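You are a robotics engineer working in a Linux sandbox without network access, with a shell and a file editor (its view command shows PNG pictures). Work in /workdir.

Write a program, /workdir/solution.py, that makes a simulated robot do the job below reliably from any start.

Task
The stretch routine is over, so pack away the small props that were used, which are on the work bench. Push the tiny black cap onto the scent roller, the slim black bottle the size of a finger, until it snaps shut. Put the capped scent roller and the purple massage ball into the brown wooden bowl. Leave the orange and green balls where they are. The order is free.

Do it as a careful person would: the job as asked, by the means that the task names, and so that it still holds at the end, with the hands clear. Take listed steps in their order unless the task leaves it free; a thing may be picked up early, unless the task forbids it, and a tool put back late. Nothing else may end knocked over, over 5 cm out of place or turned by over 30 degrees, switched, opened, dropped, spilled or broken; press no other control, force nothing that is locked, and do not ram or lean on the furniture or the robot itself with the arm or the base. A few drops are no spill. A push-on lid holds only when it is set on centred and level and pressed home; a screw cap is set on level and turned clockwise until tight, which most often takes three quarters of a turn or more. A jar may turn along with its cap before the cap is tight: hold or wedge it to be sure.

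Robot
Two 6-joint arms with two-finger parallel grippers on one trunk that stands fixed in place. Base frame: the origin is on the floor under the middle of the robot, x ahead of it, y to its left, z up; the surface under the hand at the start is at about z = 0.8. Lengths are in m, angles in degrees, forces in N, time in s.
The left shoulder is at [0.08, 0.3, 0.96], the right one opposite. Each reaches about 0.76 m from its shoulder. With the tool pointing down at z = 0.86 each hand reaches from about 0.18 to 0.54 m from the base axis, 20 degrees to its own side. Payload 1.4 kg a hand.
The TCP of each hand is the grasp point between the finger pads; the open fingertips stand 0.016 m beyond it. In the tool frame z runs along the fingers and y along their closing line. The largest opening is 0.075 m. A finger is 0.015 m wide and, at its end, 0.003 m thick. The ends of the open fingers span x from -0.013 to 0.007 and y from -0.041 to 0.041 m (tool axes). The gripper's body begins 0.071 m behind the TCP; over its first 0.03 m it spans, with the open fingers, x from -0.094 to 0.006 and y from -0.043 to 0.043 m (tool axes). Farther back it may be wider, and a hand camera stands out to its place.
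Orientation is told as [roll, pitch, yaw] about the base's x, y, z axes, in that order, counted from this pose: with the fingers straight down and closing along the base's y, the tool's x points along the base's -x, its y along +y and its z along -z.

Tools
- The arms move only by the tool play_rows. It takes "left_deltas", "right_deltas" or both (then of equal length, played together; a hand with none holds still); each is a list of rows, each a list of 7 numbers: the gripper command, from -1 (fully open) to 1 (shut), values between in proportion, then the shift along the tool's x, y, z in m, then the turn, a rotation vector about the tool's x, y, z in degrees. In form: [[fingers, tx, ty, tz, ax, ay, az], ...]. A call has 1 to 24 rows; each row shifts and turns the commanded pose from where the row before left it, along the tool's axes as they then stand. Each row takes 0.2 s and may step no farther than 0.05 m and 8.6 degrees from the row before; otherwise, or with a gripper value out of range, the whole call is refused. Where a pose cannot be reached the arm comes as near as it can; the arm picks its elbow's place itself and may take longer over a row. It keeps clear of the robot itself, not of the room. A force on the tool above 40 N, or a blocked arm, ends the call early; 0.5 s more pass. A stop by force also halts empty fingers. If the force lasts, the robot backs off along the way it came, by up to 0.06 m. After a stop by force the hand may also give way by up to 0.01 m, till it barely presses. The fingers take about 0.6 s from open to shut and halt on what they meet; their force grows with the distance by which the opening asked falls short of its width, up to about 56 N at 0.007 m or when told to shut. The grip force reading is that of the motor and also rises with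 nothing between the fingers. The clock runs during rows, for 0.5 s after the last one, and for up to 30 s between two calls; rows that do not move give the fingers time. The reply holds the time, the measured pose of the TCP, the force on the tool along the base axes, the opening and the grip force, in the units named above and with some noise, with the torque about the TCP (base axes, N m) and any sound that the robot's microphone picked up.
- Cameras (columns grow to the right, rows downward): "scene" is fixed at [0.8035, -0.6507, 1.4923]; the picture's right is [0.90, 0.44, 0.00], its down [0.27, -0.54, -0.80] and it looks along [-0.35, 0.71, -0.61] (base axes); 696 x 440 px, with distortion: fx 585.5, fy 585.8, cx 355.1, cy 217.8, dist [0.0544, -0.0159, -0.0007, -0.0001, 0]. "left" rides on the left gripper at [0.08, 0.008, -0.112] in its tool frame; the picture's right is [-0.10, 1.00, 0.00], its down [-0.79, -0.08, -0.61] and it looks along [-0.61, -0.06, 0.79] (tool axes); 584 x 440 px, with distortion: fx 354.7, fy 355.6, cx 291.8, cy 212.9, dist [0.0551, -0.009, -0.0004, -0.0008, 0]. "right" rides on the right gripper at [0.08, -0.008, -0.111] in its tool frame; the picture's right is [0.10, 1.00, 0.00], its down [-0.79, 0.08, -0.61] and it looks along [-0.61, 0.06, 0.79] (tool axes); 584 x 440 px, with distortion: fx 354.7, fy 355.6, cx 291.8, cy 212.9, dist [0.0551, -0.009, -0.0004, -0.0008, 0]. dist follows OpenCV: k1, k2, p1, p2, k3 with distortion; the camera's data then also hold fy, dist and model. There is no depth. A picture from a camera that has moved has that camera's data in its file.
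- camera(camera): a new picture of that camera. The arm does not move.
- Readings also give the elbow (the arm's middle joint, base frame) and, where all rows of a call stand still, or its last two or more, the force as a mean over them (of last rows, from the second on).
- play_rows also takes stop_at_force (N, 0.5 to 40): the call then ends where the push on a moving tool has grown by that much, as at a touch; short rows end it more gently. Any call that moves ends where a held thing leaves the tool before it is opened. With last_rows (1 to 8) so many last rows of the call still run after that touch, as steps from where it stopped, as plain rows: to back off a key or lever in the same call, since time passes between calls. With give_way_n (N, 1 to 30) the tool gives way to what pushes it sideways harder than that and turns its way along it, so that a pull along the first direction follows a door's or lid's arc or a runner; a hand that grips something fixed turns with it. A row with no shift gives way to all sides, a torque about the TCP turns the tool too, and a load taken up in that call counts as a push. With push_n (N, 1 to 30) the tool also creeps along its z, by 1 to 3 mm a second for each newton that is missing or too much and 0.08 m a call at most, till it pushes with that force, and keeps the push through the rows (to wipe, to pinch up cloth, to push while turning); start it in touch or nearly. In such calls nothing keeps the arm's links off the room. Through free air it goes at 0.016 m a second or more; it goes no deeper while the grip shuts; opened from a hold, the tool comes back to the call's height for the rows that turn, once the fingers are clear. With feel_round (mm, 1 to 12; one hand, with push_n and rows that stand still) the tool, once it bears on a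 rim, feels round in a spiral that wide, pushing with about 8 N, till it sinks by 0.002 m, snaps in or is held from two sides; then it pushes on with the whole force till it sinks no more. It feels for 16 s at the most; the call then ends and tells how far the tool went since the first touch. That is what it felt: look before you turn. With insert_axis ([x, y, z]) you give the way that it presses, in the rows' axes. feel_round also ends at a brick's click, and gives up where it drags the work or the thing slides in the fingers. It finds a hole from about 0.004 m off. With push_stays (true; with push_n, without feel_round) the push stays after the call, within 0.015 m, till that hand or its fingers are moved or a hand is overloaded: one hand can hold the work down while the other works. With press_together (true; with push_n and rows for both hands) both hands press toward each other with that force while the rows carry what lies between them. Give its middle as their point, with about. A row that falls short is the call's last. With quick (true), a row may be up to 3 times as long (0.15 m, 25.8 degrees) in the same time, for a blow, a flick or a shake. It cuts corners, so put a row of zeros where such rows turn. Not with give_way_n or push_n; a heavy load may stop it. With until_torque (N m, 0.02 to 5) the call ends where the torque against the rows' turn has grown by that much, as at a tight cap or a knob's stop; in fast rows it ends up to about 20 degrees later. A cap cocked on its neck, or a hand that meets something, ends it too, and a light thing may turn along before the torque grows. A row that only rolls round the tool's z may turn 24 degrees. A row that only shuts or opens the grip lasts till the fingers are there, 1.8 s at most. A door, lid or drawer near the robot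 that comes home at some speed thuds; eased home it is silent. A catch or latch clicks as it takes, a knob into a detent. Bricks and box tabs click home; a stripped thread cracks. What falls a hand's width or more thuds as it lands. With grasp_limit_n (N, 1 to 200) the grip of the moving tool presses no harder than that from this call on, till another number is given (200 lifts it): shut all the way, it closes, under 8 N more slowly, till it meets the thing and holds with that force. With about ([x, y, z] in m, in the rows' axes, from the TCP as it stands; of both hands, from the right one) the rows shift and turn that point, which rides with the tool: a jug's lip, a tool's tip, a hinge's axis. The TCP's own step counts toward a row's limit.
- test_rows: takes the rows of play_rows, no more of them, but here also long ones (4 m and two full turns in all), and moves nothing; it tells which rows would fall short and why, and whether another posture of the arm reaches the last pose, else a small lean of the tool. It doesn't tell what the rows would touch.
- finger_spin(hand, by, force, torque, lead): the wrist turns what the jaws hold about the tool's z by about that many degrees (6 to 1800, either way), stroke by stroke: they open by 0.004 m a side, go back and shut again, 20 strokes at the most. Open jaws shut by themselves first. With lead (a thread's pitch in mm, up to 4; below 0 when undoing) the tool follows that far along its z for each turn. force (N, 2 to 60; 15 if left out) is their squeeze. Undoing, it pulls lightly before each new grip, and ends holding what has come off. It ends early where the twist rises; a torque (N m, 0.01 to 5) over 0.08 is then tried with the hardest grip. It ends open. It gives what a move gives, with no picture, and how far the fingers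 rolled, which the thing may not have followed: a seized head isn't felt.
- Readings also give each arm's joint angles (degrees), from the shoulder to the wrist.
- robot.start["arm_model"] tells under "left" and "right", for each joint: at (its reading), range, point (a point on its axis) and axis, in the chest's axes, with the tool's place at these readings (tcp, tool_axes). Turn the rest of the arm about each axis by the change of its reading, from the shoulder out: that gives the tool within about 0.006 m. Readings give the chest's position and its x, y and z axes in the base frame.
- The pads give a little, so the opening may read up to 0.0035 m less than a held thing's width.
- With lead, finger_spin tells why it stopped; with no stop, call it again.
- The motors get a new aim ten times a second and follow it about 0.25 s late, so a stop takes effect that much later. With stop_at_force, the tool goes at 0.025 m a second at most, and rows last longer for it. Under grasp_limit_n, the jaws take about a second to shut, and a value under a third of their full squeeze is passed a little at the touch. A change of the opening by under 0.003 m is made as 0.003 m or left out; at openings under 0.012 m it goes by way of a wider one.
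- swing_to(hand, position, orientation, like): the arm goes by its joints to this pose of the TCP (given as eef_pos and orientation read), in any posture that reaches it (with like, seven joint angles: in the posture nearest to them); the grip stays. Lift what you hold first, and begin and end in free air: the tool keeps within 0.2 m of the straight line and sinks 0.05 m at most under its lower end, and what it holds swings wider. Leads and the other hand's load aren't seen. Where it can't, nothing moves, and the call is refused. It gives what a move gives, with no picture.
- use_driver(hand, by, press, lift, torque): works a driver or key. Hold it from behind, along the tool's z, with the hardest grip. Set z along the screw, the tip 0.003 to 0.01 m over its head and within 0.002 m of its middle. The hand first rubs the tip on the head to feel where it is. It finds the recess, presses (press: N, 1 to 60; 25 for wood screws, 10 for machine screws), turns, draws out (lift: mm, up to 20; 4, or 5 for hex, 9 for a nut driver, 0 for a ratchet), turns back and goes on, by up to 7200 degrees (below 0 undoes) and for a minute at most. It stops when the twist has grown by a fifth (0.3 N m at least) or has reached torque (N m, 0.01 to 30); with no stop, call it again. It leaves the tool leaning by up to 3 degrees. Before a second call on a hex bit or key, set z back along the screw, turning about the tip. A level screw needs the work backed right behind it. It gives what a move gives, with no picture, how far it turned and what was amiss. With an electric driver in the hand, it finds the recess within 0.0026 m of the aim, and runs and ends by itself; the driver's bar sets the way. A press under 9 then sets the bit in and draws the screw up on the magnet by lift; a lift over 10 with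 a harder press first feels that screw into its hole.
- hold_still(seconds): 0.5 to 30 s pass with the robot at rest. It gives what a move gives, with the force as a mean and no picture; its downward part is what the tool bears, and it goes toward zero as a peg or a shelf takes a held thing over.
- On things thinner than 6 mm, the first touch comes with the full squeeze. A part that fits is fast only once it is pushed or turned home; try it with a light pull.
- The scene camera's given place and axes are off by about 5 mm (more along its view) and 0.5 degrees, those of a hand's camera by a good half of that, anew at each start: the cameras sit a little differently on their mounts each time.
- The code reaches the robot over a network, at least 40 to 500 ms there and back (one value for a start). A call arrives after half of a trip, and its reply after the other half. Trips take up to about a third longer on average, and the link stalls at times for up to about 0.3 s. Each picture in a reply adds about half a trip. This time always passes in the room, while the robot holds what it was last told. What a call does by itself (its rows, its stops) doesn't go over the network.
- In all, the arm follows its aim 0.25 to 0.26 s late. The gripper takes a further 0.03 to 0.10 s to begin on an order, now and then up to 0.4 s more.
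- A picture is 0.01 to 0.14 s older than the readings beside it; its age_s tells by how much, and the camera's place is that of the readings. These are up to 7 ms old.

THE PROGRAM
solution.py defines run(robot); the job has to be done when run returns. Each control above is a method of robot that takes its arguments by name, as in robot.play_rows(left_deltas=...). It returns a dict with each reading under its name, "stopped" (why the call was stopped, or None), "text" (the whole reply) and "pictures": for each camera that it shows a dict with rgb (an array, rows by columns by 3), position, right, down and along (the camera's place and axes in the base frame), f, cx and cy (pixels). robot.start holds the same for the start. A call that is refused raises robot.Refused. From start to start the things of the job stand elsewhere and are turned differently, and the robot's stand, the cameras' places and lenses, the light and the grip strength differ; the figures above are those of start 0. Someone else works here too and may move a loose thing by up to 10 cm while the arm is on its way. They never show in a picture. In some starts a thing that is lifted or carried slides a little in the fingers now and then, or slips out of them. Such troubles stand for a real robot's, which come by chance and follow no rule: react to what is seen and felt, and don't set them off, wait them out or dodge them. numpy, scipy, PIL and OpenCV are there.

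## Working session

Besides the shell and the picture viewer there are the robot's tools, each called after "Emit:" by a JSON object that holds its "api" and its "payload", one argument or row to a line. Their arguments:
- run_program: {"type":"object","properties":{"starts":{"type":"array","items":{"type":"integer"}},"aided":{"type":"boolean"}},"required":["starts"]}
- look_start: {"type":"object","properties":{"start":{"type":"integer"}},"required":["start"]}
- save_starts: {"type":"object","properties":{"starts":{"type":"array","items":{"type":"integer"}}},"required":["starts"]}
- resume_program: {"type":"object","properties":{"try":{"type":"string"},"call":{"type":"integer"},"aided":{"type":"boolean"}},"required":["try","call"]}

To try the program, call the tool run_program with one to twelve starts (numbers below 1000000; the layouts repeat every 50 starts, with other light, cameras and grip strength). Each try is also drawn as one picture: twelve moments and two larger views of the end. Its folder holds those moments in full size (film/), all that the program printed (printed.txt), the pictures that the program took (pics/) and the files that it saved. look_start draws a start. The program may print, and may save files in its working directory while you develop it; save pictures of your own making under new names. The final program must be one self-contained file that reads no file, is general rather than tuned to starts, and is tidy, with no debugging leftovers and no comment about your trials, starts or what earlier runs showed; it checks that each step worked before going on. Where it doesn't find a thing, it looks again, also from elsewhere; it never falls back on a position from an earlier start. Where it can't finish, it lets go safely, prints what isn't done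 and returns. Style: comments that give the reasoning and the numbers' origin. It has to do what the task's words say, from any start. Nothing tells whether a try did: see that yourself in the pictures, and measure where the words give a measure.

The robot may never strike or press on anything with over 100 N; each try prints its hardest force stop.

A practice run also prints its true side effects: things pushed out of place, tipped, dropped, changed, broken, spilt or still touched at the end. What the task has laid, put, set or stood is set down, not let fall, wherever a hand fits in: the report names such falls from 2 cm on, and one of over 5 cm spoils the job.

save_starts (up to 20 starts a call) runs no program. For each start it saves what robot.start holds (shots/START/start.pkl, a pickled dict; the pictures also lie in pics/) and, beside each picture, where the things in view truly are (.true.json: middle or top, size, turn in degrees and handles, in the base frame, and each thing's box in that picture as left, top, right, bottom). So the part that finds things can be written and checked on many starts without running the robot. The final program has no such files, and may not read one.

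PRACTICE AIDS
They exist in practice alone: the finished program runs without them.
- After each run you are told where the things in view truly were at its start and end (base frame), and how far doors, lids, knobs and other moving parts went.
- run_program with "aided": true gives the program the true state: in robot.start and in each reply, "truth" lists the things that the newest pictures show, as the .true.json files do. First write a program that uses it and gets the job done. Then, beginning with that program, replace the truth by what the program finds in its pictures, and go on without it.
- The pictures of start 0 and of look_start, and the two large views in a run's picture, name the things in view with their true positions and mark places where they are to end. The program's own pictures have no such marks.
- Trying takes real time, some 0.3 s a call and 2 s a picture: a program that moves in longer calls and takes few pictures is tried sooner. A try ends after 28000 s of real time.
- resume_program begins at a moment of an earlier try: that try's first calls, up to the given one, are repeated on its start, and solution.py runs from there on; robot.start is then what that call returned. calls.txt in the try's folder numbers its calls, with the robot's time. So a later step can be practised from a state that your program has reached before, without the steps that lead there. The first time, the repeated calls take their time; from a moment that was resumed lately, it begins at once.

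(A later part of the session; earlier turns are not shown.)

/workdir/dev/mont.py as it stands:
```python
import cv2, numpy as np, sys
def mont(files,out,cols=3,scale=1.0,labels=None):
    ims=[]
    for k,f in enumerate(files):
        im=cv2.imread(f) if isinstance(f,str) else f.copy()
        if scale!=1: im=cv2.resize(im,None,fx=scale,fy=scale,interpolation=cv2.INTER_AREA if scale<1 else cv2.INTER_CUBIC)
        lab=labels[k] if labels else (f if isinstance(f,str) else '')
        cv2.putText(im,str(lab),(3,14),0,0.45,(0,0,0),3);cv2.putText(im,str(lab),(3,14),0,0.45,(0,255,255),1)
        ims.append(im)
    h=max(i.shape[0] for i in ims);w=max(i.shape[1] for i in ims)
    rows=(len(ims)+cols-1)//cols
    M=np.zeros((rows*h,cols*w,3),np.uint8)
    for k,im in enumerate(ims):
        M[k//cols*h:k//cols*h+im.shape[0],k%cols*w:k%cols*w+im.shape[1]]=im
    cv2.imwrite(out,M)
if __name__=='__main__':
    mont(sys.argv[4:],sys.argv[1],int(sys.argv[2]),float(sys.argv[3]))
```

```bash
cd /workdir && ls -la . src dev runs && wc -l src/* dev/* && cat src/10_head.py src/20_shot.py
```

```text
.:
total 72
drwxr-xr-x  8 agent agent  4096 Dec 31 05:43 .
drwxr-xr-x 22 root  root   4096 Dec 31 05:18 ..
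drwxr-xr-x  2 agent agent  4096 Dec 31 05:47 dev
drwxr-xr-x  2 agent agent  4096 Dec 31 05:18 pics
drwxr-xr-x 11 agent agent  4096 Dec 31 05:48 runs
drwxr-xr-x 42 agent agent  4096 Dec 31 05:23 shots
-rw-r--r--  1 agent agent 37940 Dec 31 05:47 solution.py
drwxr-xr-x  2 agent agent  4096 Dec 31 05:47 src
drwxr-xr-x  3 agent agent  4096 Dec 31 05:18 start0

dev:
total 84
drwxr-xr-x 2 agent agent 4096 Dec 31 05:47 .
drwxr-xr-x 8 agent agent 4096 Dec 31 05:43 ..
-rw-r--r-- 1 agent agent 3274 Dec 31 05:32 an1.py
-rw-r--r-- 1 agent agent 5116 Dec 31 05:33 an2.py
-rw-r--r-- 1 agent agent 2079 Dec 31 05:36 an3.py
-rw-r--r-- 1 agent agent 1212 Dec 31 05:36 an4.py
-rw-r--r-- 1 agent agent  919 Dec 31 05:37 an5.py
-rw-r--r-- 1 agent agent 1314 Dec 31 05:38 an6.py
-rw-r--r-- 1 agent agent 3991 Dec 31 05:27 base0.py
-rwxr-xr-x 1 agent agent  238 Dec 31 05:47 build.sh
-rw-r--r-- 1 agent agent  984 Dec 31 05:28 e2.py
-rw-r--r-- 1 agent agent 1049 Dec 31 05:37 e3.py
-rw-r--r-- 1 agent agent 1229 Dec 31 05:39 e4.py
-rw-r--r-- 1 agent agent 2434 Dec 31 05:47 e5.py
-rw-r--r-- 1 agent agent  581 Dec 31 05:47 lib.py
-rw-r--r-- 1 agent agent  878 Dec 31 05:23 mont.py
-rw-r--r-- 1 agent agent 1466 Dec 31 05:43 t1.py
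-rw-r--r-- 1 agent agent 1494 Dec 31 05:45 t2.py
-rw-r--r-- 1 agent agent  808 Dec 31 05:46 t3.py
-rw-r--r-- 1 agent agent 1295 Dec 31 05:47 wrap.py

runs:
total 44
drwxr-xr-x 11 agent agent 4096 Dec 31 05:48 .
drwxr-xr-x  8 agent agent 4096 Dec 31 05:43 ..
drwxr-xr-x  4 agent agent 4096 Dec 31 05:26 003_start0
drwxr-xr-x  4 agent agent 4096 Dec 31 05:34 004_start14
drwxr-xr-x  4 agent agent 4096 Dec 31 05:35 004_start17
drwxr-xr-x  4 agent agent 4096 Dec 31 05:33 004_start7
drwxr-xr-x  4 agent agent 4096 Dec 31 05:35 004_start8
drwxr-xr-x  4 agent agent 4096 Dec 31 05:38 005_start20
drwxr-xr-x  4 agent agent 4096 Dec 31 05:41 006_start2
drwxr-xr-x  4 agent agent 4096 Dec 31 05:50 007_start12
drwxr-xr-x  4 agent agent 4096 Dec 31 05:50 007_start6

src:
total 52
drwxr-xr-x 2 agent agent  4096 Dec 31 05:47 .
drwxr-xr-x 8 agent agent  4096 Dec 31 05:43 ..
-rw-r--r-- 1 agent agent  3801 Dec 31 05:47 10_head.py
-rw-r--r-- 1 agent agent  8619 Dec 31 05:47 20_shot.py
-rw-r--r-- 1 agent agent 10677 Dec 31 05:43 30_survey.py
-rw-r--r-- 1 agent agent  4337 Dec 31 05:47 40_rods.py
-rw-r--r-- 1 agent agent  6777 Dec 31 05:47 60_arm.py
  104 src/10_head.py
  165 src/20_shot.py
  221 src/30_survey.py
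   93 src/40_rods.py
  147 src/60_arm.py
   57 dev/an1.py
   83 dev/an2.py
   32 dev/an3.py
   15 dev/an4.py
   13 dev/an5.py
   18 dev/an6.py
   76 dev/base0.py
    5 dev/build.sh
   19 dev/e2.py
   17 dev/e3.py
   24 dev/e4.py
   28 dev/e5.py
   12 dev/lib.py
   17 dev/mont.py
   22 dev/t1.py
   21 dev/t2.py
   13 dev/t3.py
   28 dev/wrap.py
 1230 total
"""Cap the scent roller, then put it and the purple massage ball into the wooden bowl.

The motors' readings are degrees off and the cap has about a millimetre of play on the
roller's neck, so each hand works from its own camera: matching the bench's wood grain
from picture to picture gives the camera's true pose, and the things are measured against
that. Lengths are in m; angles are in radians unless a name or comment says degrees.
"""
import itertools

import cv2
import numpy as np
from scipy.spatial.transform import Rotation

BENCH_Z = 0.8
UP = np.array([0.0, 0.0, 1.0])

# The things' sizes. Cap and roller are black rods of the same diameter.
ROD_RADIUS = 0.0068
CAP_LENGTH = 0.021
BODY_LENGTH = 0.042         # the roller up to its shoulder
NECK_LENGTH = 0.006         # the metal neck over it, which the cap swallows
NECK_RADIUS = 0.0045
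CAPPED_LENGTH = BODY_LENGTH + CAP_LENGTH
BALL_RADIUS = 0.0315
BOWL_RADIUS = 0.091
BOWL_HEIGHT = 0.057

FULL_GAP = 0.075


class Setback(Exception):
    """A step did not work out; the job looks at the bench afresh and goes on from there."""


def unit(v):
    return v / np.linalg.norm(v, axis=-1, keepdims=True)


def turn(rotvec):
    return cv2.Rodrigues(np.asarray(rotvec, float))[0]


def rotvec(matrix):
    return Rotation.from_matrix(matrix).as_rotvec()


def flat_distance(a, b):
    return np.linalg.norm((np.asarray(a) - b)[..., :2], axis=-1)


def at_height(point, height):
    return np.array([point[0], point[1], BENCH_Z + height])


TOOL_DOWN = np.diag([-1.0, 1.0, -1.0])


def attitude(heading, pitch):
    """Tool axes with a level closing line, the fingers leaning `pitch` towards `heading`."""
    return turn(UP * heading) @ turn([0.0, -pitch, 0.0]) @ TOOL_DOWN


# ---------------------------------------------------------------- kinematics

class Chain:
    """One arm's kinematics as its motors read them."""

    JOINTS = [0, 1, 3, 4, 5, 6]     # the third of the seven readings is a dummy

    def __init__(self, model, chest):
        self.home = np.radians(model["at"])[self.JOINTS]
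        self.low, self.high = np.radians(model["range"])[self.JOINTS].T
        self.points = np.array(model["point"])[self.JOINTS] + chest
        self.axes = unit(np.array(model["axis"])[self.JOINTS])
        self.home_position = np.array(model["tcp"]) + chest
        self.home_axes = Rotation.from_matrix(np.array(model["tool_axes"]).T).as_matrix()

    def forward(self, q):
        """The tool's position and axes, and the Jacobian (shift over turn)."""
        rot, shift, axes, points = np.eye(3), np.zeros(3), [], []
        for axis, point, angle in zip(self.axes, self.points, q - self.home):
            axes.append(rot @ axis)
            points.append(rot @ point + shift)
            rot = rot @ turn(axis * angle)
            shift = points[-1] - rot @ point
        position = rot @ self.home_position + shift
        jacobian = np.vstack([np.cross(axes, position - np.array(points)).T, np.array(axes).T])
        return position, rot @ self.home_axes, jacobian

    def inverse(self, position, axes, q=None):
        """The joint angles that come nearest to a pose, and whether they reach it."""
        q = self.home if q is None else q
        weight = np.repeat([1.0, 0.2], 3)       # a turn counts with the hand's length
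        for _ in range(25):
            p, r, jacobian = self.forward(q)
            error = weight * np.r_[position - p, rotvec(axes @ r.T)]
            if np.linalg.norm(error) < 1e-5:
                break
            jacobian = jacobian * weight[:, None]
            step = np.linalg.solve(jacobian.T @ jacobian + 1e-5 * np.eye(6), jacobian.T @ error)
            q = np.clip(q + step * min(1.0, 0.4 / np.abs(step).max()), self.low, self.high)
        return q, np.linalg.norm(error) < 3e-4


# ---------------------------------------------------------------- pictures

def blur(image, sigma):
    return cv2.GaussianBlur(image, (0, 0), sigma)


def sample(image, pixels, outside=0.0):
    """The image's values at an array of (column, row) positions."""
    where = np.asarray(pixels, np.float32)
    values = cv2.remap(image, where.reshape(-1, where.shape[-2], 2), None, cv2.INTER_LINEAR,
                       borderValue=outside)
    return values.reshape(where.shape[:-1] + image.shape[2:])


class Shot:
    """A picture with its camera. `origin` and `axes` hold the best known pose."""

    def __init__(self, picture):
        self.rgb = np.asarray(picture["rgb"])
        self.origin = np.array(picture["position"], float)
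        self.axes = Rotation.from_matrix(
            np.array([picture["right"], picture["down"], picture["along"]]).T).as_matrix()
        self.focal = picture["f"]
        self.matrix = np.array([[self.focal, 0.0, picture["cx"]],
                                [0.0, picture.get("fy", self.focal), picture["cy"]],
                                [0.0, 0.0, 1.0]])
        self.distortion = np.array(picture.get("dist", np.zeros(5)), float)
        self.value = blur(self.rgb.astype(np.float32), 0.6).max(axis=2)
        self.own_hand = np.zeros(self.value.shape, np.uint8)
        self.wood, self.wood_colour = self._find_wood()
        self.wood_value = self.wood_colour.max()

    def _find_wood(self):
        """Mask and colour of the bare bench: the commonest light, warm hue in the picture."""
        smooth = blur(self.rgb.astype(np.float32) + 4, 1.5)
        red, green, blue = np.log(smooth).transpose(2, 0, 1)
        warm, yellow = red - green, green - blue
        rough = (warm > 0.0) & (warm < 0.55) & (yellow > 0.12) & (yellow < 0.7) & (green > 4.3)
        if rough.sum() < 500:
            return np.zeros(rough.shape, np.uint8), np.percentile(smooth, 80, axis=(0, 1))
        colour = np.median(smooth[rough], axis=0)
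        warm, yellow, green = (a - np.median(a[rough]) for a in (warm, yellow, green))
        # Grain and shadow deepen both hue ratios together, by about 0.6 to 1.
        mask = ((np.abs(warm - 0.6 * yellow) < 0.09) & (yellow > -0.17) & (yellow < 0.25)
                & (green > -0.6))
        mask = cv2.morphologyEx(mask.astype(np.uint8), cv2.MORPH_CLOSE, np.ones((5, 5), np.uint8))
        return cv2.erode(mask, np.ones((5, 5), np.uint8)), colour

    def project(self, points):
        """Pixels of points; far off the picture for those behind or beside the camera."""
        local = (points - self.origin) @ self.axes
        depth = np.maximum(local[..., 2], 1e-3)
        x, y = local[..., 0] / depth, local[..., 1] / depth
        r2 = np.minimum(x * x + y * y, 2.0)     # the lens model only holds inside the picture
        k1, k2, p1, p2, k3 = self.distortion
        gain = 1 + r2 * (k1 + r2 * (k2 + r2 * k3))
        tilt = np.where(r2 < 2.0, 2 * (p1 * y + p2 * x), 0.0)
        bent = np.stack([x * (gain + tilt) + p2 * r2, y * (gain + tilt) + p1 * r2], axis=-1)
        return np.clip(bent * self.matrix.diagonal()[:2] + self.matrix[:2, 2], -5000, 5000)

    def rays(self, pixels):
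        flat = cv2.undistortPoints(np.asarray(pixels, float).reshape(-1, 1, 2),
                                   self.matrix, self.distortion)[:, 0]
        return unit(np.c_[flat, np.ones(len(flat))]) @ self.axes.T

    def on_level(self, pixels, height):
        """Where the pixels' rays meet the level that lies `height` over the bench."""
        rays = self.rays(pixels)
        reach = (BENCH_Z + height - self.origin[2]) / np.minimum(rays[:, 2], -1e-3)
        return self.origin + rays * reach[:, None]

    def shows(self, points):
        """Which points lie in the picture and off the camera's own hand."""
        return sample(self.own_hand, self.project(np.atleast_2d(points)), outside=1) == 0

    def edges(self, points, outward, reach, image=None, least_step=None):
        """Seek a dark-to-light edge within `reach` pixels of each point of an outline.

        Gives the outward directions in the picture, the edges' distances along them, and
        which points have such an edge at all.
        """
        if image is None:
            # Black against lit or shaded wood rises by well over a twentieth of the wood's
            # brightness a pixel; the grain, and black against the grey fingers, do not.
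            image, least_step = np.minimum(self.value, self.wood_value), 0.07 * self.wood_value
        pixels = self.project(points)
        normals = unit(self.project(points + 1e-4 * outward) - pixels + 1e-12)
        steps = np.arange(-reach - 1, reach + 1.01, 0.5)
        lines = pixels[:, None] + normals[:, None] * steps[:, None]
        profile = sample(image, lines, outside=np.nan)
        rise = np.nan_to_num(profile[:, 2:] - profile[:, :-2])
        best = rise[:, 1:-1].argmax(axis=1) + 1
        before, peak, after = (rise[np.arange(len(rise)), best + k] for k in (-1, 0, 1))
        between = 0.5 * (before - after) / np.minimum(before - 2 * peak + after, -1e-6)
        found = (peak > least_step) & (peak >= np.maximum(before, after))
        return normals, steps[best + 1] + 0.5 * np.clip(between, -1, 1), found

    def sensitivity(self, points, normals):
        """Pixels that outline points move along their normals per metre in x, y and z."""
        pixels = self.project(points)
        return np.stack([((self.project(points + 1e-4 * e) - pixels) * normals).sum(axis=1) / 1e-4
                         for e in np.eye(3)], axis=1)


def robust_step(design, misses, scale, pull, spread):
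    """One reweighted least-squares step; `pull` leads back to a prior of that `spread`."""
    weighted = design.T / (1 + (misses / scale) ** 2)
    prior = np.asarray(spread, float) ** -2.0
    return np.linalg.solve(weighted @ design + np.diag(prior), weighted @ misses + prior * pull)


# ---------------------------------------------------------------- the gripper's shape

# A finger is a triangular blade. Its sections, measured on pictures taken by the other
# hand: (z, far x, near x, thickness) in tool axes.
FINGER_SECTIONS = np.array([[0.016, -0.005, 0.006, 0.0025],
                            [-0.010, -0.028, 0.006, 0.0074],
                            [-0.031, -0.047, 0.006, 0.017],
                            [-0.047, -0.070, 0.006, 0.024],
                            [-0.055, -0.094, 0.006, 0.027],
                            [-0.072, -0.094, 0.006, 0.028]])


def section_corners(section, gap, side):
    z, far, near, thickness = section
    return np.array([[x, side * (gap / 2 + t), z] for x in (far, near) for t in (0.0, thickness)])


def draw_own_hand(shot, position, axes, gap):
    """Mark where the gripper at this pose covers the picture of its own camera."""
    pieces = [np.vstack([section_corners(a, gap, side), section_corners(b, gap, side)])
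              for a, b in itertools.pairwise(FINGER_SECTIONS) for side in (-1, 1)]
    pieces.append(np.array(list(itertools.product((-0.094, 0.006), (-0.048, 0.048),
                                                  (-0.062, -0.10)))))
    mask = np.zeros_like(shot.own_hand)
    for piece in pieces:
        pixels = np.round(shot.project(position + piece @ axes.T)).astype(np.int32)
        cv2.fillConvexPoly(mask, cv2.convexHull(pixels), 1)
    shot.own_hand = cv2.dilate(mask, np.ones((5, 5), np.uint8))
    shot.wood[shot.own_hand > 0] = 0


def finger_offset(shot, position, axes, gap):
    """How far the open fingers appear from their nominal place, in tool axes.

    The camera sits some millimetres off its mount; this is that error, reversed.
    """
    points, outward = [], []
    for side in (-1, 1):
        for z in np.linspace(0.012, -0.006, 8):
            _, far, near, thickness = (np.interp(-z, -FINGER_SECTIONS[:, 0], column)
                                       for column in FINGER_SECTIONS.T)
            points += [[far, side * gap / 2, z], [near, side * (gap / 2 + thickness), z]]
            outward += [[0, -side, 0], [0, side, 0]]
        points += [[0.0055, side * (gap / 2 + t), 0.0155] for t in (0.0008, 0.0012, 0.0016)]
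        outward += [[0.8, 0, 0.6]] * 3
    points, outward = position + np.array(points) @ axes.T, np.array(outward) @ axes.T
    shift = np.zeros(3)
    for reach in (24, 24, 16, 8, 4, 2, 2):
        normals, misses, found = shot.edges(points + shift, outward, reach)
        design = shot.sensitivity(points + shift, normals)
        shift += robust_step(design[found], misses[found], reach / 2, -shift, [0.003] * 3)
    return shift @ axes
```

```bash
cd /workdir && cat src/30_survey.py src/40_rods.py
```

```text
# ---------------------------------------------------------------- where a hand truly is

class TopView:
    """A shot's wood grain, drawn from above on a grid that all shots share."""

    CELL = 0.001
    HALF_PATCH = 14
    STRIDE = 16
    NODES = np.stack(np.meshgrid(np.arange(10, 68), np.arange(-42, 43), indexing="ij"),
                     axis=-1).reshape(-1, 2) * STRIDE

    @classmethod
    def place(cls, cells):
        cells = np.asarray(cells, float)
        return np.concatenate([cells * cls.CELL, np.full(cells.shape[:-1] + (1,), BENCH_Z)], -1)

    @classmethod
    def coverage(cls, shot):
        """The grid nodes that a shot shows as wood, at no more than 3.5 mm to a pixel."""
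        points = cls.place(cls.NODES)
        height = max(shot.origin[2] - BENCH_Z, 1e-3)
        footprint = ((points - shot.origin) ** 2).sum(axis=1) / (height * shot.focal)
        return (sample(shot.wood, shot.project(points)) > 0) & (footprint < 0.0035)

    def __init__(self, shot, nodes, margin):
        self.corner = nodes.min(axis=0) - margin
        rows, columns = nodes.max(axis=0) + margin + 1 - self.corner
        pixels = shot.project(self.place(np.indices((rows, columns)).transpose(1, 2, 0)
                                         + self.corner))
        grey = np.log(blur(shot.rgb.astype(np.float32).mean(axis=2) + 4, 0.7))
        self.mask = sample(shot.wood, pixels).astype(np.float32)
        grain = sample(grey, pixels) * self.mask
        # The band from 1 to 3.5 mm keeps the grain and drops the arms' soft shadows.
        fine, coarse = (blur(grain, s) / (blur(self.mask, s) + 1e-6) for s in (1.0, 3.5))
        self.grain = (fine - coarse) * self.mask

    def around(self, image, node, half):
        i, j = node - self.corner
        return image[i - half:i + half + 1, j - half:j + half + 1]


def match_patch(patch, window):
    """A patch's shift from the middle of a window, with its weight matrix, or None."""
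    scores = cv2.matchTemplate(window, patch, cv2.TM_CCOEFF_NORMED)
    best = np.array(np.unravel_index(scores.argmax(), scores.shape))
    if scores.max() < 0.7 or best.min() == 0 or best.max() == len(scores) - 1:
        return None
    shift = best - (len(scores) - 1) / 2
    slopes = np.stack([g.ravel() for g in np.gradient(patch)]).astype(float)
    structure = slopes @ slopes.T + 1e-6 * np.eye(2)
    for _ in range(4):
        row, column = shift + (len(window) - 1) / 2
        other = cv2.getRectSubPix(window, patch.shape, (column, row))
        rest = (patch - other * np.linalg.norm(patch) / (np.linalg.norm(other) + 1e-9)).ravel()
        shift = shift + np.clip(0.8 * np.linalg.solve(structure, slopes @ rest), -1, 1)
    # Straight grain tells nothing along itself; the structure tensor weighs that in. About
    # 25 neighbouring cells share their noise, and no match is trusted below 0.05 cells.
    covariance = np.linalg.inv(structure) * 25 * rest.var() + 0.05 ** 2 * np.eye(2)
    return shift, np.linalg.cholesky(np.linalg.inv(covariance)).T / TopView.CELL


def match_grain(first, second, reach):
    """Rays of two shots (camera axes) to the same spots of grain, with weights, or None."""
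    nodes = TopView.NODES[TopView.coverage(first) & TopView.coverage(second)]
    if len(nodes) < 12:
        return None
    half = TopView.HALF_PATCH
    a, b = (TopView(shot, nodes, half + reach) for shot in (first, second))
    nodes = [n for n in nodes if all(v.around(v.mask, n, half + 1).all() for v in (a, b))]
    nodes = nodes[::1 + len(nodes) // 160]
    matches = []
    for node in nodes:
        match = match_patch(a.around(a.grain, node, half), b.around(b.grain, node, half + reach))
        if match:
            matches.append(((TopView.place(node) - first.origin) @ first.axes,
                            (TopView.place(node + match[0]) - second.origin) @ second.axes,
                            match[1]))
    if len(matches) < max(8, 0.4 * len(nodes)):
        return None
    return [np.array(column) for column in zip(*matches)]


def bench_hits(shot, rays):
    rays = rays @ shot.axes.T
    return shot.origin + rays * ((BENCH_Z - shot.origin[2]) / rays[:, 2:])


def hit_jacobian(shot, hits):
    """How the hits move on the bench as the camera shifts and turns."""
    rays = hits - shot.origin
    slide = np.zeros((len(rays), 2, 3))
    slide[:, 0, 0] = slide[:, 1, 1] = 1.0
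    slide[:, :, 2] = -rays[:, :2] / rays[:, 2:]
    return np.concatenate([slide, np.cross(rays[:, None], slide)], axis=2)


class Survey:
    """Fits the poses of one hand's shots, and with them the errors of its arm.

    The errors are six joint offsets, a tilt of the arm's foot about x and y, and a shift of
    the tool at the home pose. Mean (the sag under gravity) and spread come from calibrating
    such arms against the bench; they leave about 1.2 mm and 0.2 degrees of play a shot.
    """

    ERROR_MEAN = np.r_[np.radians([0, 1.1, 0, 0, 0, 0, 0, -1.25]), np.zeros(3)]
    ERROR_SPREAD = np.r_[np.radians([0.4, 0.5, 0.8, 3.5, 1.5, 3.0, 0.3, 0.4]), [0.002] * 3]
    PLAY = np.repeat([0.0012, np.radians(0.2)], 3)

    def __init__(self, chain, picture):
        self.chain = chain
        self.errors = self.ERROR_MEAN.copy()
        self.shots, self.joints, self.links = [], [], {}
        shot = Shot(picture)
        self.read_mount = (shot.origin - chain.home_position) @ chain.home_axes
        self.mount = self.read_mount
        self.mount_axes = chain.home_axes.T @ shot.axes
        self.mount_offsets = []

    def _frame(self, errors):
        tilt = turn([errors[6], errors[7], 0.0])
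        home = self.chain.forward(self.chain.home + errors[:6])[0]
        return tilt, self.chain.home_position + errors[8:] - tilt @ home

    def tool_pose(self, q, errors=None):
        """The tool's true pose at these joint readings."""
        errors = self.errors if errors is None else errors
        tilt, shift = self._frame(errors)
        position, axes, _ = self.chain.forward(q + errors[:6])
        return tilt @ position + shift, tilt @ axes

    def joints_for(self, position, axes, near=None):
        """The joint readings that truly give a pose, and whether it can be reached."""
        tilt, shift = self._frame(self.errors)
        q, reached = self.chain.inverse((position - shift) @ tilt, tilt.T @ axes, near)
        return q - self.errors[:6], reached

    def tool_in(self, shot):
        """The tool's pose as this shot has it."""
        axes = shot.axes @ self.mount_axes.T
        return shot.origin - axes @ self.mount, axes

    def _camera_pose(self, q, errors):
        position, axes = self.tool_pose(q, errors)
        return position + axes @ self.mount, axes @ self.mount_axes

    def is_tied(self, shot):
        """Whether the shot's pose rests on the grain and not on the readings alone."""
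        return any(self.shots[k] is shot for pair in self.links for k in pair)

    def add(self, picture, gap):
        shot = Shot(picture)
        axes = shot.axes @ self.mount_axes.T
        position = shot.origin - axes @ self.read_mount
        if gap > 0.9 * FULL_GAP and len(self.mount_offsets) < 5:
            self.mount_offsets.append(finger_offset(shot, position, axes, gap))
            self.mount = self.read_mount - np.median(self.mount_offsets, axis=0)
        q = self.chain.inverse(position, axes, self.joints[-1] if self.joints else None)[0]
        shot.origin, shot.axes = self._camera_pose(q, self.errors)
        draw_own_hand(shot, *self.tool_in(shot), gap)
        self.shots.append(shot)
        self.joints.append(q)
        # While the arm's errors are unknown the grain may lie 2 cm off; later a few mm.
        for reach in (20, 6) if len(self.links) < 8 else (8,):
            self._link(len(self.shots) - 1, reach)
            self._adjust()
        return shot

    def _link(self, new, reach):
        """Match a shot with the one before it and with the two that overlap it most."""
        seen = TopView.coverage(self.shots[new])
        overlap = [(seen & TopView.coverage(shot)).sum() for shot in self.shots[:new]]
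        for old in {*np.argsort(overlap)[-2:], *range(new)[-1:]}:
            self.links.pop((old, new), None)
            matches = match_grain(self.shots[old], self.shots[new], reach)
            if matches:
                self.links[old, new] = matches

    def _adjust(self):
        """Bundle adjustment of all camera poses and the arm's errors."""
        count = len(self.errors)
        size = count + 6 * len(self.shots)

        def slots(k):
            return count + 6 * k + np.arange(6)

        def offset(pose, other):
            return np.r_[pose[0] - other[0], rotvec(pose[1] @ other[1].T)]

        by_errors = []
        for q in self.joints:
            pose = self._camera_pose(q, self.errors)
            by_errors.append(np.array([offset(self._camera_pose(q, self.errors + 1e-4 * e), pose)
                                       for e in np.eye(count)]).T / 1e-4)
        for outlier in (30, 10, 5, 2, 2, 2):    # in standard deviations of a match
            normal, gradient = np.zeros((size, size)), np.zeros(size)

            def include(index, design, misses):
                normal[np.ix_(index, index)] += design.T @ design
                gradient[index] += design.T @ misses

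            include(np.arange(count), np.diag(1 / self.ERROR_SPREAD),
                    (self.errors - self.ERROR_MEAN) / self.ERROR_SPREAD)
            for k, (shot, q) in enumerate(zip(self.shots, self.joints)):
                misses = offset((shot.origin, shot.axes), self._camera_pose(q, self.errors))
                include(np.r_[:count, slots(k)],
                        np.c_[-by_errors[k], np.eye(6)] / self.PLAY[:, None], misses / self.PLAY)
            for (i, j), (rays_a, rays_b, weights) in self.links.items():
                a, b = self.shots[i], self.shots[j]
                hits = bench_hits(a, rays_a)
                misses = (weights @ (hits - bench_hits(b, rays_b))[:, :2, None])[..., 0]
                design = weights @ np.concatenate([hit_jacobian(a, hits),
                                                   -hit_jacobian(b, hits)], axis=2)
                trust = (1 + (misses ** 2).sum(axis=1) / outlier ** 2) ** -0.5
                include(np.r_[slots(i), slots(j)], (design * trust[:, None, None]).reshape(-1, 12),
                        (misses * trust[:, None]).ravel())
            step = -np.linalg.solve(normal, gradient)
            self.errors = self.errors + step[:count]
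            for shot, move in zip(self.shots, step[count:].reshape(-1, 6)):
                shot.origin, shot.axes = shot.origin + move[:3], turn(move[3:]) @ shot.axes


# ---------------------------------------------------------------- the cap and the roller

class Rod:
    """A black cylinder: the cap, the bare roller or the capped one. `axis` points to its top."""

    def __init__(self, length, centre, axis=UP):
        self.length, self.centre, self.axis = length, np.asarray(centre, float), axis

    @property
    def foot(self):
        return self.centre - self.axis * self.length / 2

    @property
    def top(self):
        return self.centre + self.axis * self.length / 2

    @property
    def stands(self):
        return abs(self.axis[2]) > 0.9

    def seen_from(self, position, axes):
        """The rod in the axes of a tool at this pose."""
        return Rod(self.length, (self.centre - position) @ axes, self.axis @ axes)

    def carried_to(self, position, axes):
        """The reverse of `seen_from`."""
        return Rod(self.length, position + axes @ self.centre, axes @ self.axis)

    def outline(self, eye):
        """Points on the silhouette and the outward directions there."""
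        view = eye - self.centre
        across = view - self.axis * (view @ self.axis)
        front, side = unit(across), unit(np.cross(self.axis, across))
        graze = np.arccos(min(1.0, ROD_RADIUS / np.linalg.norm(across)))

        def radial(angles):
            return np.outer(np.cos(angles), front) + np.outer(np.sin(angles), side)

        points, outward = [], []
        along = np.arange(0.0015, self.length - 0.001, 0.0015)
        for normal in radial([-graze, graze]):
            points.append(self.foot + np.outer(along, self.axis) + ROD_RADIUS * normal)
            outward.append(np.tile(normal, (len(along), 1)))
        for end, face in ((self.foot, -self.axis), (self.top, self.axis)):
            # An end that faces the eye is outlined by its far rim, the other by its near rim.
            angles = np.linspace(-1.2, 1.2, 11) + (np.pi if (eye - end) @ face > 0 else 0.0)
            normals = radial(angles)
            rim = end + ROD_RADIUS * normals
            out = unit(np.cross(np.cross(self.axis, normals), rim - eye))
            points.append(rim)
            outward.append(out * np.sign((out * (normals + face)).sum(axis=1))[:, None])
        points, outward = np.vstack(points), np.vstack(outward)
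        if self.length == BODY_LENGTH and (eye - self.top) @ self.axis > 0:
            # The bright neck hides the middle of the shoulder's far rim.
            keep = (np.abs((points - self.top) @ side) > NECK_RADIUS + 0.001) | (
                (points - self.top) @ self.axis < -0.0005)
            points, outward = points[keep], outward[keep]
        return points, outward


# The ways in which a rod may be off, each a shift and a turn of one standard deviation.
STANDING = np.diag([0.01, 0.01, 0, 0, 0, 0])[:2]
LYING = np.vstack([STANDING, [0, 0, 0, 0, 0, 0.5]])


def fit_rod(shot, rod, freedom=None, reaches=(6, 3, 2, 2)):
    """The rod moved onto its edges in a shot, and the share of its outline that lies on them.

    Outline behind the camera's own fingers does not count, unless little else is left.
    """
    if freedom is None:
        freedom = STANDING if rod.stands else LYING
    # The last unknown is how many pixels blur takes off a dark shape all round (0.1 to 0.6).
    start, amounts = rod, np.zeros(len(freedom) + 1)
    for reach in (*reaches, 0):
        points, outward = rod.outline(shot.origin)
        normals, misses, found = shot.edges(points, outward, reach or 2)
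        misses += 0.3 + 0.1 * amounts[-1]
        shown = shot.shows(points)
        found &= shown
        if reach:
            shift = shot.sensitivity(points, normals)
            design = np.c_[np.c_[shift, np.cross(points - rod.centre, shift)] @ freedom.T,
                           np.full(len(points), -0.1)]
            amounts += robust_step(design[found], misses[found], reach ** 2 / 6, -amounts,
                                   np.ones(len(amounts)))
            move = amounts[:-1] @ freedom
            rod = Rod(rod.length, start.centre + move[:3], turn(move[3:]) @ start.axis)
    # The rims are rounded by about 0.5 mm, which shows from close by.
    slack = 0.6 + 0.0003 * shot.focal / np.linalg.norm(rod.centre - shot.origin)
    return rod, (found & (np.abs(misses) < slack)).sum() / max(shown.sum(), 0.4 * len(points))
```

```bash
cd /workdir && cat src/60_arm.py dev/build.sh dev/wrap.py dev/lib.py dev/e5.py
```

```text
# ---------------------------------------------------------------- moving an arm

class Arm:
    """One arm, moved in true coordinates."""

    # Measured on these arms: friction leaves each joint this far short of its command, and
    # a joint gives this many N m for each radian that the command lies beyond it.
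    LAG = np.radians([0.12, 0.65, 0.45, 0.3, 0.3, 0.25])
    STIFFNESS = np.array([80.0, 80.0, 80.0, 10.0, 10.0, 10.0])

    def __init__(self, robot, side):
        self.robot, self.side = robot, side
        self.reply = robot.start
        self.chain = Chain(robot.start["arm_model"][side], robot.start["chest position"])
        self.survey = Survey(self.chain, robot.start["pictures"][side])
        self.command = self.chain.home_position, self.chain.home_axes
        self.opening = FULL_GAP
        self.heard = ""
        self.shot = self.survey.add(robot.start["pictures"][side], self.gap)

    @property
    def gap(self):
        return self.reply[f"{self.side}_finger_gap"]

    @property
    def push(self):
        """The upward force on the tool."""
        return self.reply.get(f"{self.side}_mean force",
                              self.reply[f"{self.side}_contact_force"])[2]

    @property
    def joints(self):
        """The joint readings, refined by the position reading, which is rounded less."""
        q = np.radians(self.reply[f"{self.side}_joint angles"])[Chain.JOINTS]
        position, _, jacobian = self.chain.forward(q)
        shift = jacobian[:3]
        miss = self.reply[f"{self.side}_eef_pos"] - position
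        return q + shift.T @ np.linalg.solve(shift @ shift.T + 0.004 * np.eye(3), miss)

    def _play_left(self):
        """What the last picture showed beyond the model: the joints' play, which changes slowly."""
        position, axes = self.survey.tool_in(self.shot)
        modelled, modelled_axes = self.survey.tool_pose(self.survey.joints[-1])
        return position - modelled, axes @ modelled_axes.T

    @property
    def pose(self):
        shift, twist = self._play_left()
        position, axes = self.survey.tool_pose(self.joints)
        return position + shift, twist @ axes

    def look(self):
        picture = self.robot.camera(camera=self.side)["pictures"][self.side]
        self.shot = self.survey.add(picture, self.gap)
        return self.shot

    def play(self, commands, **options):
        """Command these joint angles, a row each. False if the call was cut short."""
        poses = [self.chain.forward(q)[:2] for q in commands]
        grip = float(np.clip(1 - 2 * self.opening / FULL_GAP, -1, 1))
        rows = []
        position, axes = self.command
        for goal, goal_axes in poses:
            parts = 1 + int(max(np.linalg.norm(goal - position) / 0.048,
                                np.linalg.norm(rotvec(axes.T @ goal_axes)) / np.radians(8.4)))
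            for left in range(parts, 0, -1):
                # The robot keeps four decimals of a row; rounding alike keeps us in step.
                row = np.round(np.r_[(goal - position) @ axes,
                                     np.degrees(rotvec(axes.T @ goal_axes))] / left, 4)
                position, axes = position + axes @ row[:3], axes @ turn(np.radians(row[3:]))
                rows.append([grip, *row.tolist()])
        self.command = position, axes
        for first in range(0, len(rows), 24):
            self.reply = self.robot.play_rows(**{f"{self.side}_deltas": rows[first:first + 24]},
                                              **options)
            if self.reply["stopped"]:
                self.command = self.chain.forward(self.joints)[:2]
                return False
        return True

    @property
    def commanded_joints(self):
        return self.chain.inverse(*self.command, self.joints)[0]

    def follow(self, goals, rest=1):
        """Lead the joints through these readings, each command ahead by the joint's lag."""
        at = command = self.joints
        commands = []
        for q in goals:
            moving = np.abs(q - at) > 0.3 * self.LAG
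            command = np.where(moving, q + self.LAG * np.sign(q - at), command)
            at = np.where(moving, q, at)
            commands.append(np.clip(command, self.chain.low, self.chain.high))
        return self.play(commands + commands[-1:] * rest)

    def move(self, *waypoints, speed=0.12):
        """Go in straight lines through (position, axes) waypoints, at `speed` m a second."""
        shift, twist = self._play_left()
        position, axes = self.pose
        goals = [self.joints]
        for goal, goal_axes in waypoints:
            swing = rotvec(axes.T @ goal_axes)
            rows = 1 + int(max(np.linalg.norm(goal - position), 0.25 * np.linalg.norm(swing))
                           / (0.2 * speed))
            for part in np.arange(1, rows + 1) / rows:
                goals.append(self.survey.joints_for(position + (goal - position) * part - shift,
                                                    twist.T @ axes @ turn(swing * part),
                                                    goals[-1])[0])
            position, axes = goal, goal_axes
        return self.follow(goals[1:])

    def shift(self, by, speed=0.05):
        position, axes = self.pose
        return self.move((position + by, axes), speed=speed)

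    def trim(self, point, goal, tolerance):
        """Bring a point of the tool over `goal` by the wrist alone.

        Shoulder and elbow stick and then jump by 2 mm or more, so they stay at rest; the
        wrist creeps in far finer steps, and half a degree of lean does no harm.
        """
        wrist = [3, 4]
        command, last = self.joints, None
        for _ in range(10):
            position, axes = self.pose
            miss = (goal - position - axes @ point)[:2]
            trace('   trim', miss * 1e3, np.degrees(command - self.joints)[wrist])  # DEV
            if np.linalg.norm(miss) < tolerance:
                return True
            q = self.joints
            jacobian = self.chain.forward(q)[2][:, wrist]
            lever = jacobian[:3] + np.cross(jacobian[3:].T, axes @ point).T
            wanted = np.linalg.solve(lever[:2], miss)
            way = np.sign(wanted) * (np.abs(wanted) * np.linalg.norm(lever, axis=0)
                                     > 0.6 * tolerance)
            fresh = q[wrist] + np.abs(way) * wanted + 0.7 * way * self.LAG[wrist]
            further = command[wrist] + 0.7 * np.abs(way) * wanted
            command[wrist] = fresh if last is None else np.where(way == last, further, fresh)
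            last = way
            self.play([command])
        return False

    def set_gap(self, opening, **options):
        self.opening = opening
        return self.play([self.commanded_joints], **options)


#!/bin/bash
# build.sh [final | extra.py]
cd /workdir
if [ "$1" = final ]; then cat src/*.py | grep -v '# DEV$' > solution.py; else cat src/*.py $1 dev/wrap.py > solution.py; fi
python3 -c "compile(open('solution.py').read(),'s','exec')"
import pickle as _pk, traceback as _tb
np.set_printoptions(precision=2,suppress=True,linewidth=200)
_LOG=[];_F=[None];_ST={}
def trace(*a):
    if _F[0]: print('[%d %.0fs]'%(len(_LOG)-1,_ST.get('clock',0)),*a,file=_F[0]);_F[0].flush()
def true(n):
    l=[t for t in _ST.get('truth') or [] if t['name']==n]
    return l[0] if l else None
def tr(n):
    t=true(n); return (n[-6:],t['centre'],t.get('tilt'),t.get('foot_top_z')) if t else ''
class _Proxy:
    def __init__(s,r):
        s.r=r;s.start=r.start;s.Refused=r.Refused;_LOG.append(dict(name='start',k={},r=r.start));_ST.update(truth=r.start.get('truth'))
    def __getattr__(s,n):
        def f(**k):
            r=getattr(s.r,n)(**k);_LOG.append(dict(name=n,k=k,r=r))
            _ST['truth']=r.get('truth');_ST['clock']=r.get('clock',_ST.get('clock',0))
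            odd=[l for l in r['text'].split('\n') if not l.startswith(('clock','left_','right_','chest','taken','left joints allow','right joints allow'))]
            if odd or r['stopped']: trace('  REPLY',r['stopped'],odd)
            return r
        return f
_run=run
def run(robot):
    _LOG.clear();_ST.clear();_F[0]=open('log.txt','w')
    try: _run(_Proxy(robot))
    except Exception:
        trace(_tb.format_exc()); raise
    finally: _pk.dump(_LOG,open('log.pkl','wb'))
import glob,pickle,json,sys,time
for _f in sorted(glob.glob('/workdir/src/*.py')): exec(compile(open(_f).read(),_f,'exec'))
trace=lambda *a:None
tr=lambda n:""
np.set_printoptions(precision=2,suppress=True,linewidth=160)
from mont import mont
def load(run): return pickle.load(open(glob.glob(f'/workdir/runs/{run}/log.pkl')[0],'rb'))
def start(i): return pickle.load(open(f'/workdir/shots/{i}/start.pkl','rb'))
def truth(i):
    d={}
    for t in json.load(open(f'/workdir/shots/{i}/pics/000_scene.true.json'))['things']: d.setdefault(t['name'],np.array(t['centre']))
    return d
def run(robot):
    A=Arm(robot,'right');L=Arm(robot,'left')
    cap=Rod(CAP_LENGTH,at_height(true('roller cap')['centre'],CAP_LENGTH/2));rol=Rod(BODY_LENGTH,at_height(true('scent roller')['centre'],BODY_LENGTH/2))
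    hd=lambda p:np.arctan2(p[1]+.3,p[0]-.06)
    d=flat_distance(rol.centre,A.chain.points[0]);pitch=np.radians(max(10,(d-0.45)/0.0043))
    A.shift(UP*0.05);A.look();A.set_gap(0.04)
    R=attitude(hd(cap.centre),pitch);G=np.array([-0.001,0,0.009])
    for h in (0.09,0.045,0.014):
        A.move((at_height(cap.centre,h)-R@G,R),speed=0.12 if h>.05 else .05);sh=A.look();cap,sc=fit_rod(sh,cap,reaches=(12,6,3,2,2));trace('cap',cap.centre*1e3,sc,(cap.seen_from(*A.pose).centre)*1e3,np.degrees(rotvec(A.pose[1]@R.T)))
    A.trim(G,cap.centre,0.0005)
    A.set_gap(0.02);sh=A.look();cap,sc=fit_rod(sh,cap);trace('cap',cap.centre*1e3,sc,(cap.seen_from(*A.pose).centre)*1e3)
    A.set_gap(0,grasp_limit_n=40);A.set_gap(0);sh=A.look();cap,sc=fit_rod(sh,cap);held=cap.seen_from(*A.pose);trace('held',A.gap,cap.centre*1e3,sc,held.centre*1e3,tr('roller cap'))
    A.shift(UP*0.065);sh=A.look()
    def chk():
        c=held.carried_to(*A.pose);v=unit(c.centre-A.shot.origin);e=unit(np.cross(v,A.pose[1][:,1]))
        c2,sc=fit_rod(A.shot,c,np.array([np.r_[e*.003,0,0,0],np.r_[A.pose[1][:,1]*.003,0,0,0]]));trace(' inhand',(c2.centre-c.centre)@A.pose[1]*1e3,sc,'est',c.centre*1e3,c.axis*57.3,tr('roller cap'),tr('scent roller'),A.push)
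    chk()
    R=attitude(hd(rol.centre),pitch);R=turn(np.cross(R@held.axis,UP))@R
    for h in (0.018,0.003):
        A.move((at_height(rol.centre,0.048+h)-R@held.foot,R),speed=0.08 if h>.01 else .03);sh=A.look();rol,sc=fit_rod(sh,rol,reaches=(10,6,3,2,2));trace('rol',rol.centre*1e3,sc,(held.carried_to(*A.pose).foot-rol.top)*1e3);chk()
    for k in range(2):
        A.trim(held.foot,rol.centre,0.0003);sh=A.look();rol,sc=fit_rod(sh,rol);trace('rol',rol.centre*1e3,sc,(held.carried_to(*A.pose).foot-rol.top)*1e3)
    for k in range(6):
        p,ax=A.pose;A.move((np.r_[rol.centre[:2],(p+ax@held.foot)[2]-0.002]-ax@held.foot,ax),speed=0.01);A.look();trace('down',(held.carried_to(*A.pose).foot-rol.top)*1e3);chk()
    q=A.joints;p,ax,J=A.chain.forward(q);Jp=J[:3]+np.cross(J[3:].T,ax@held.foot).T
    for F in (3,6,9,12,16,20,24,28,14,0):
        A.play([q-F*Jp[2]/A.STIFFNESS]*3);A.look();trace('F',F,(held.carried_to(*A.pose).foot-rol.top)*1e3);chk()
    A.shift(UP*0.015);A.look();chk()
```

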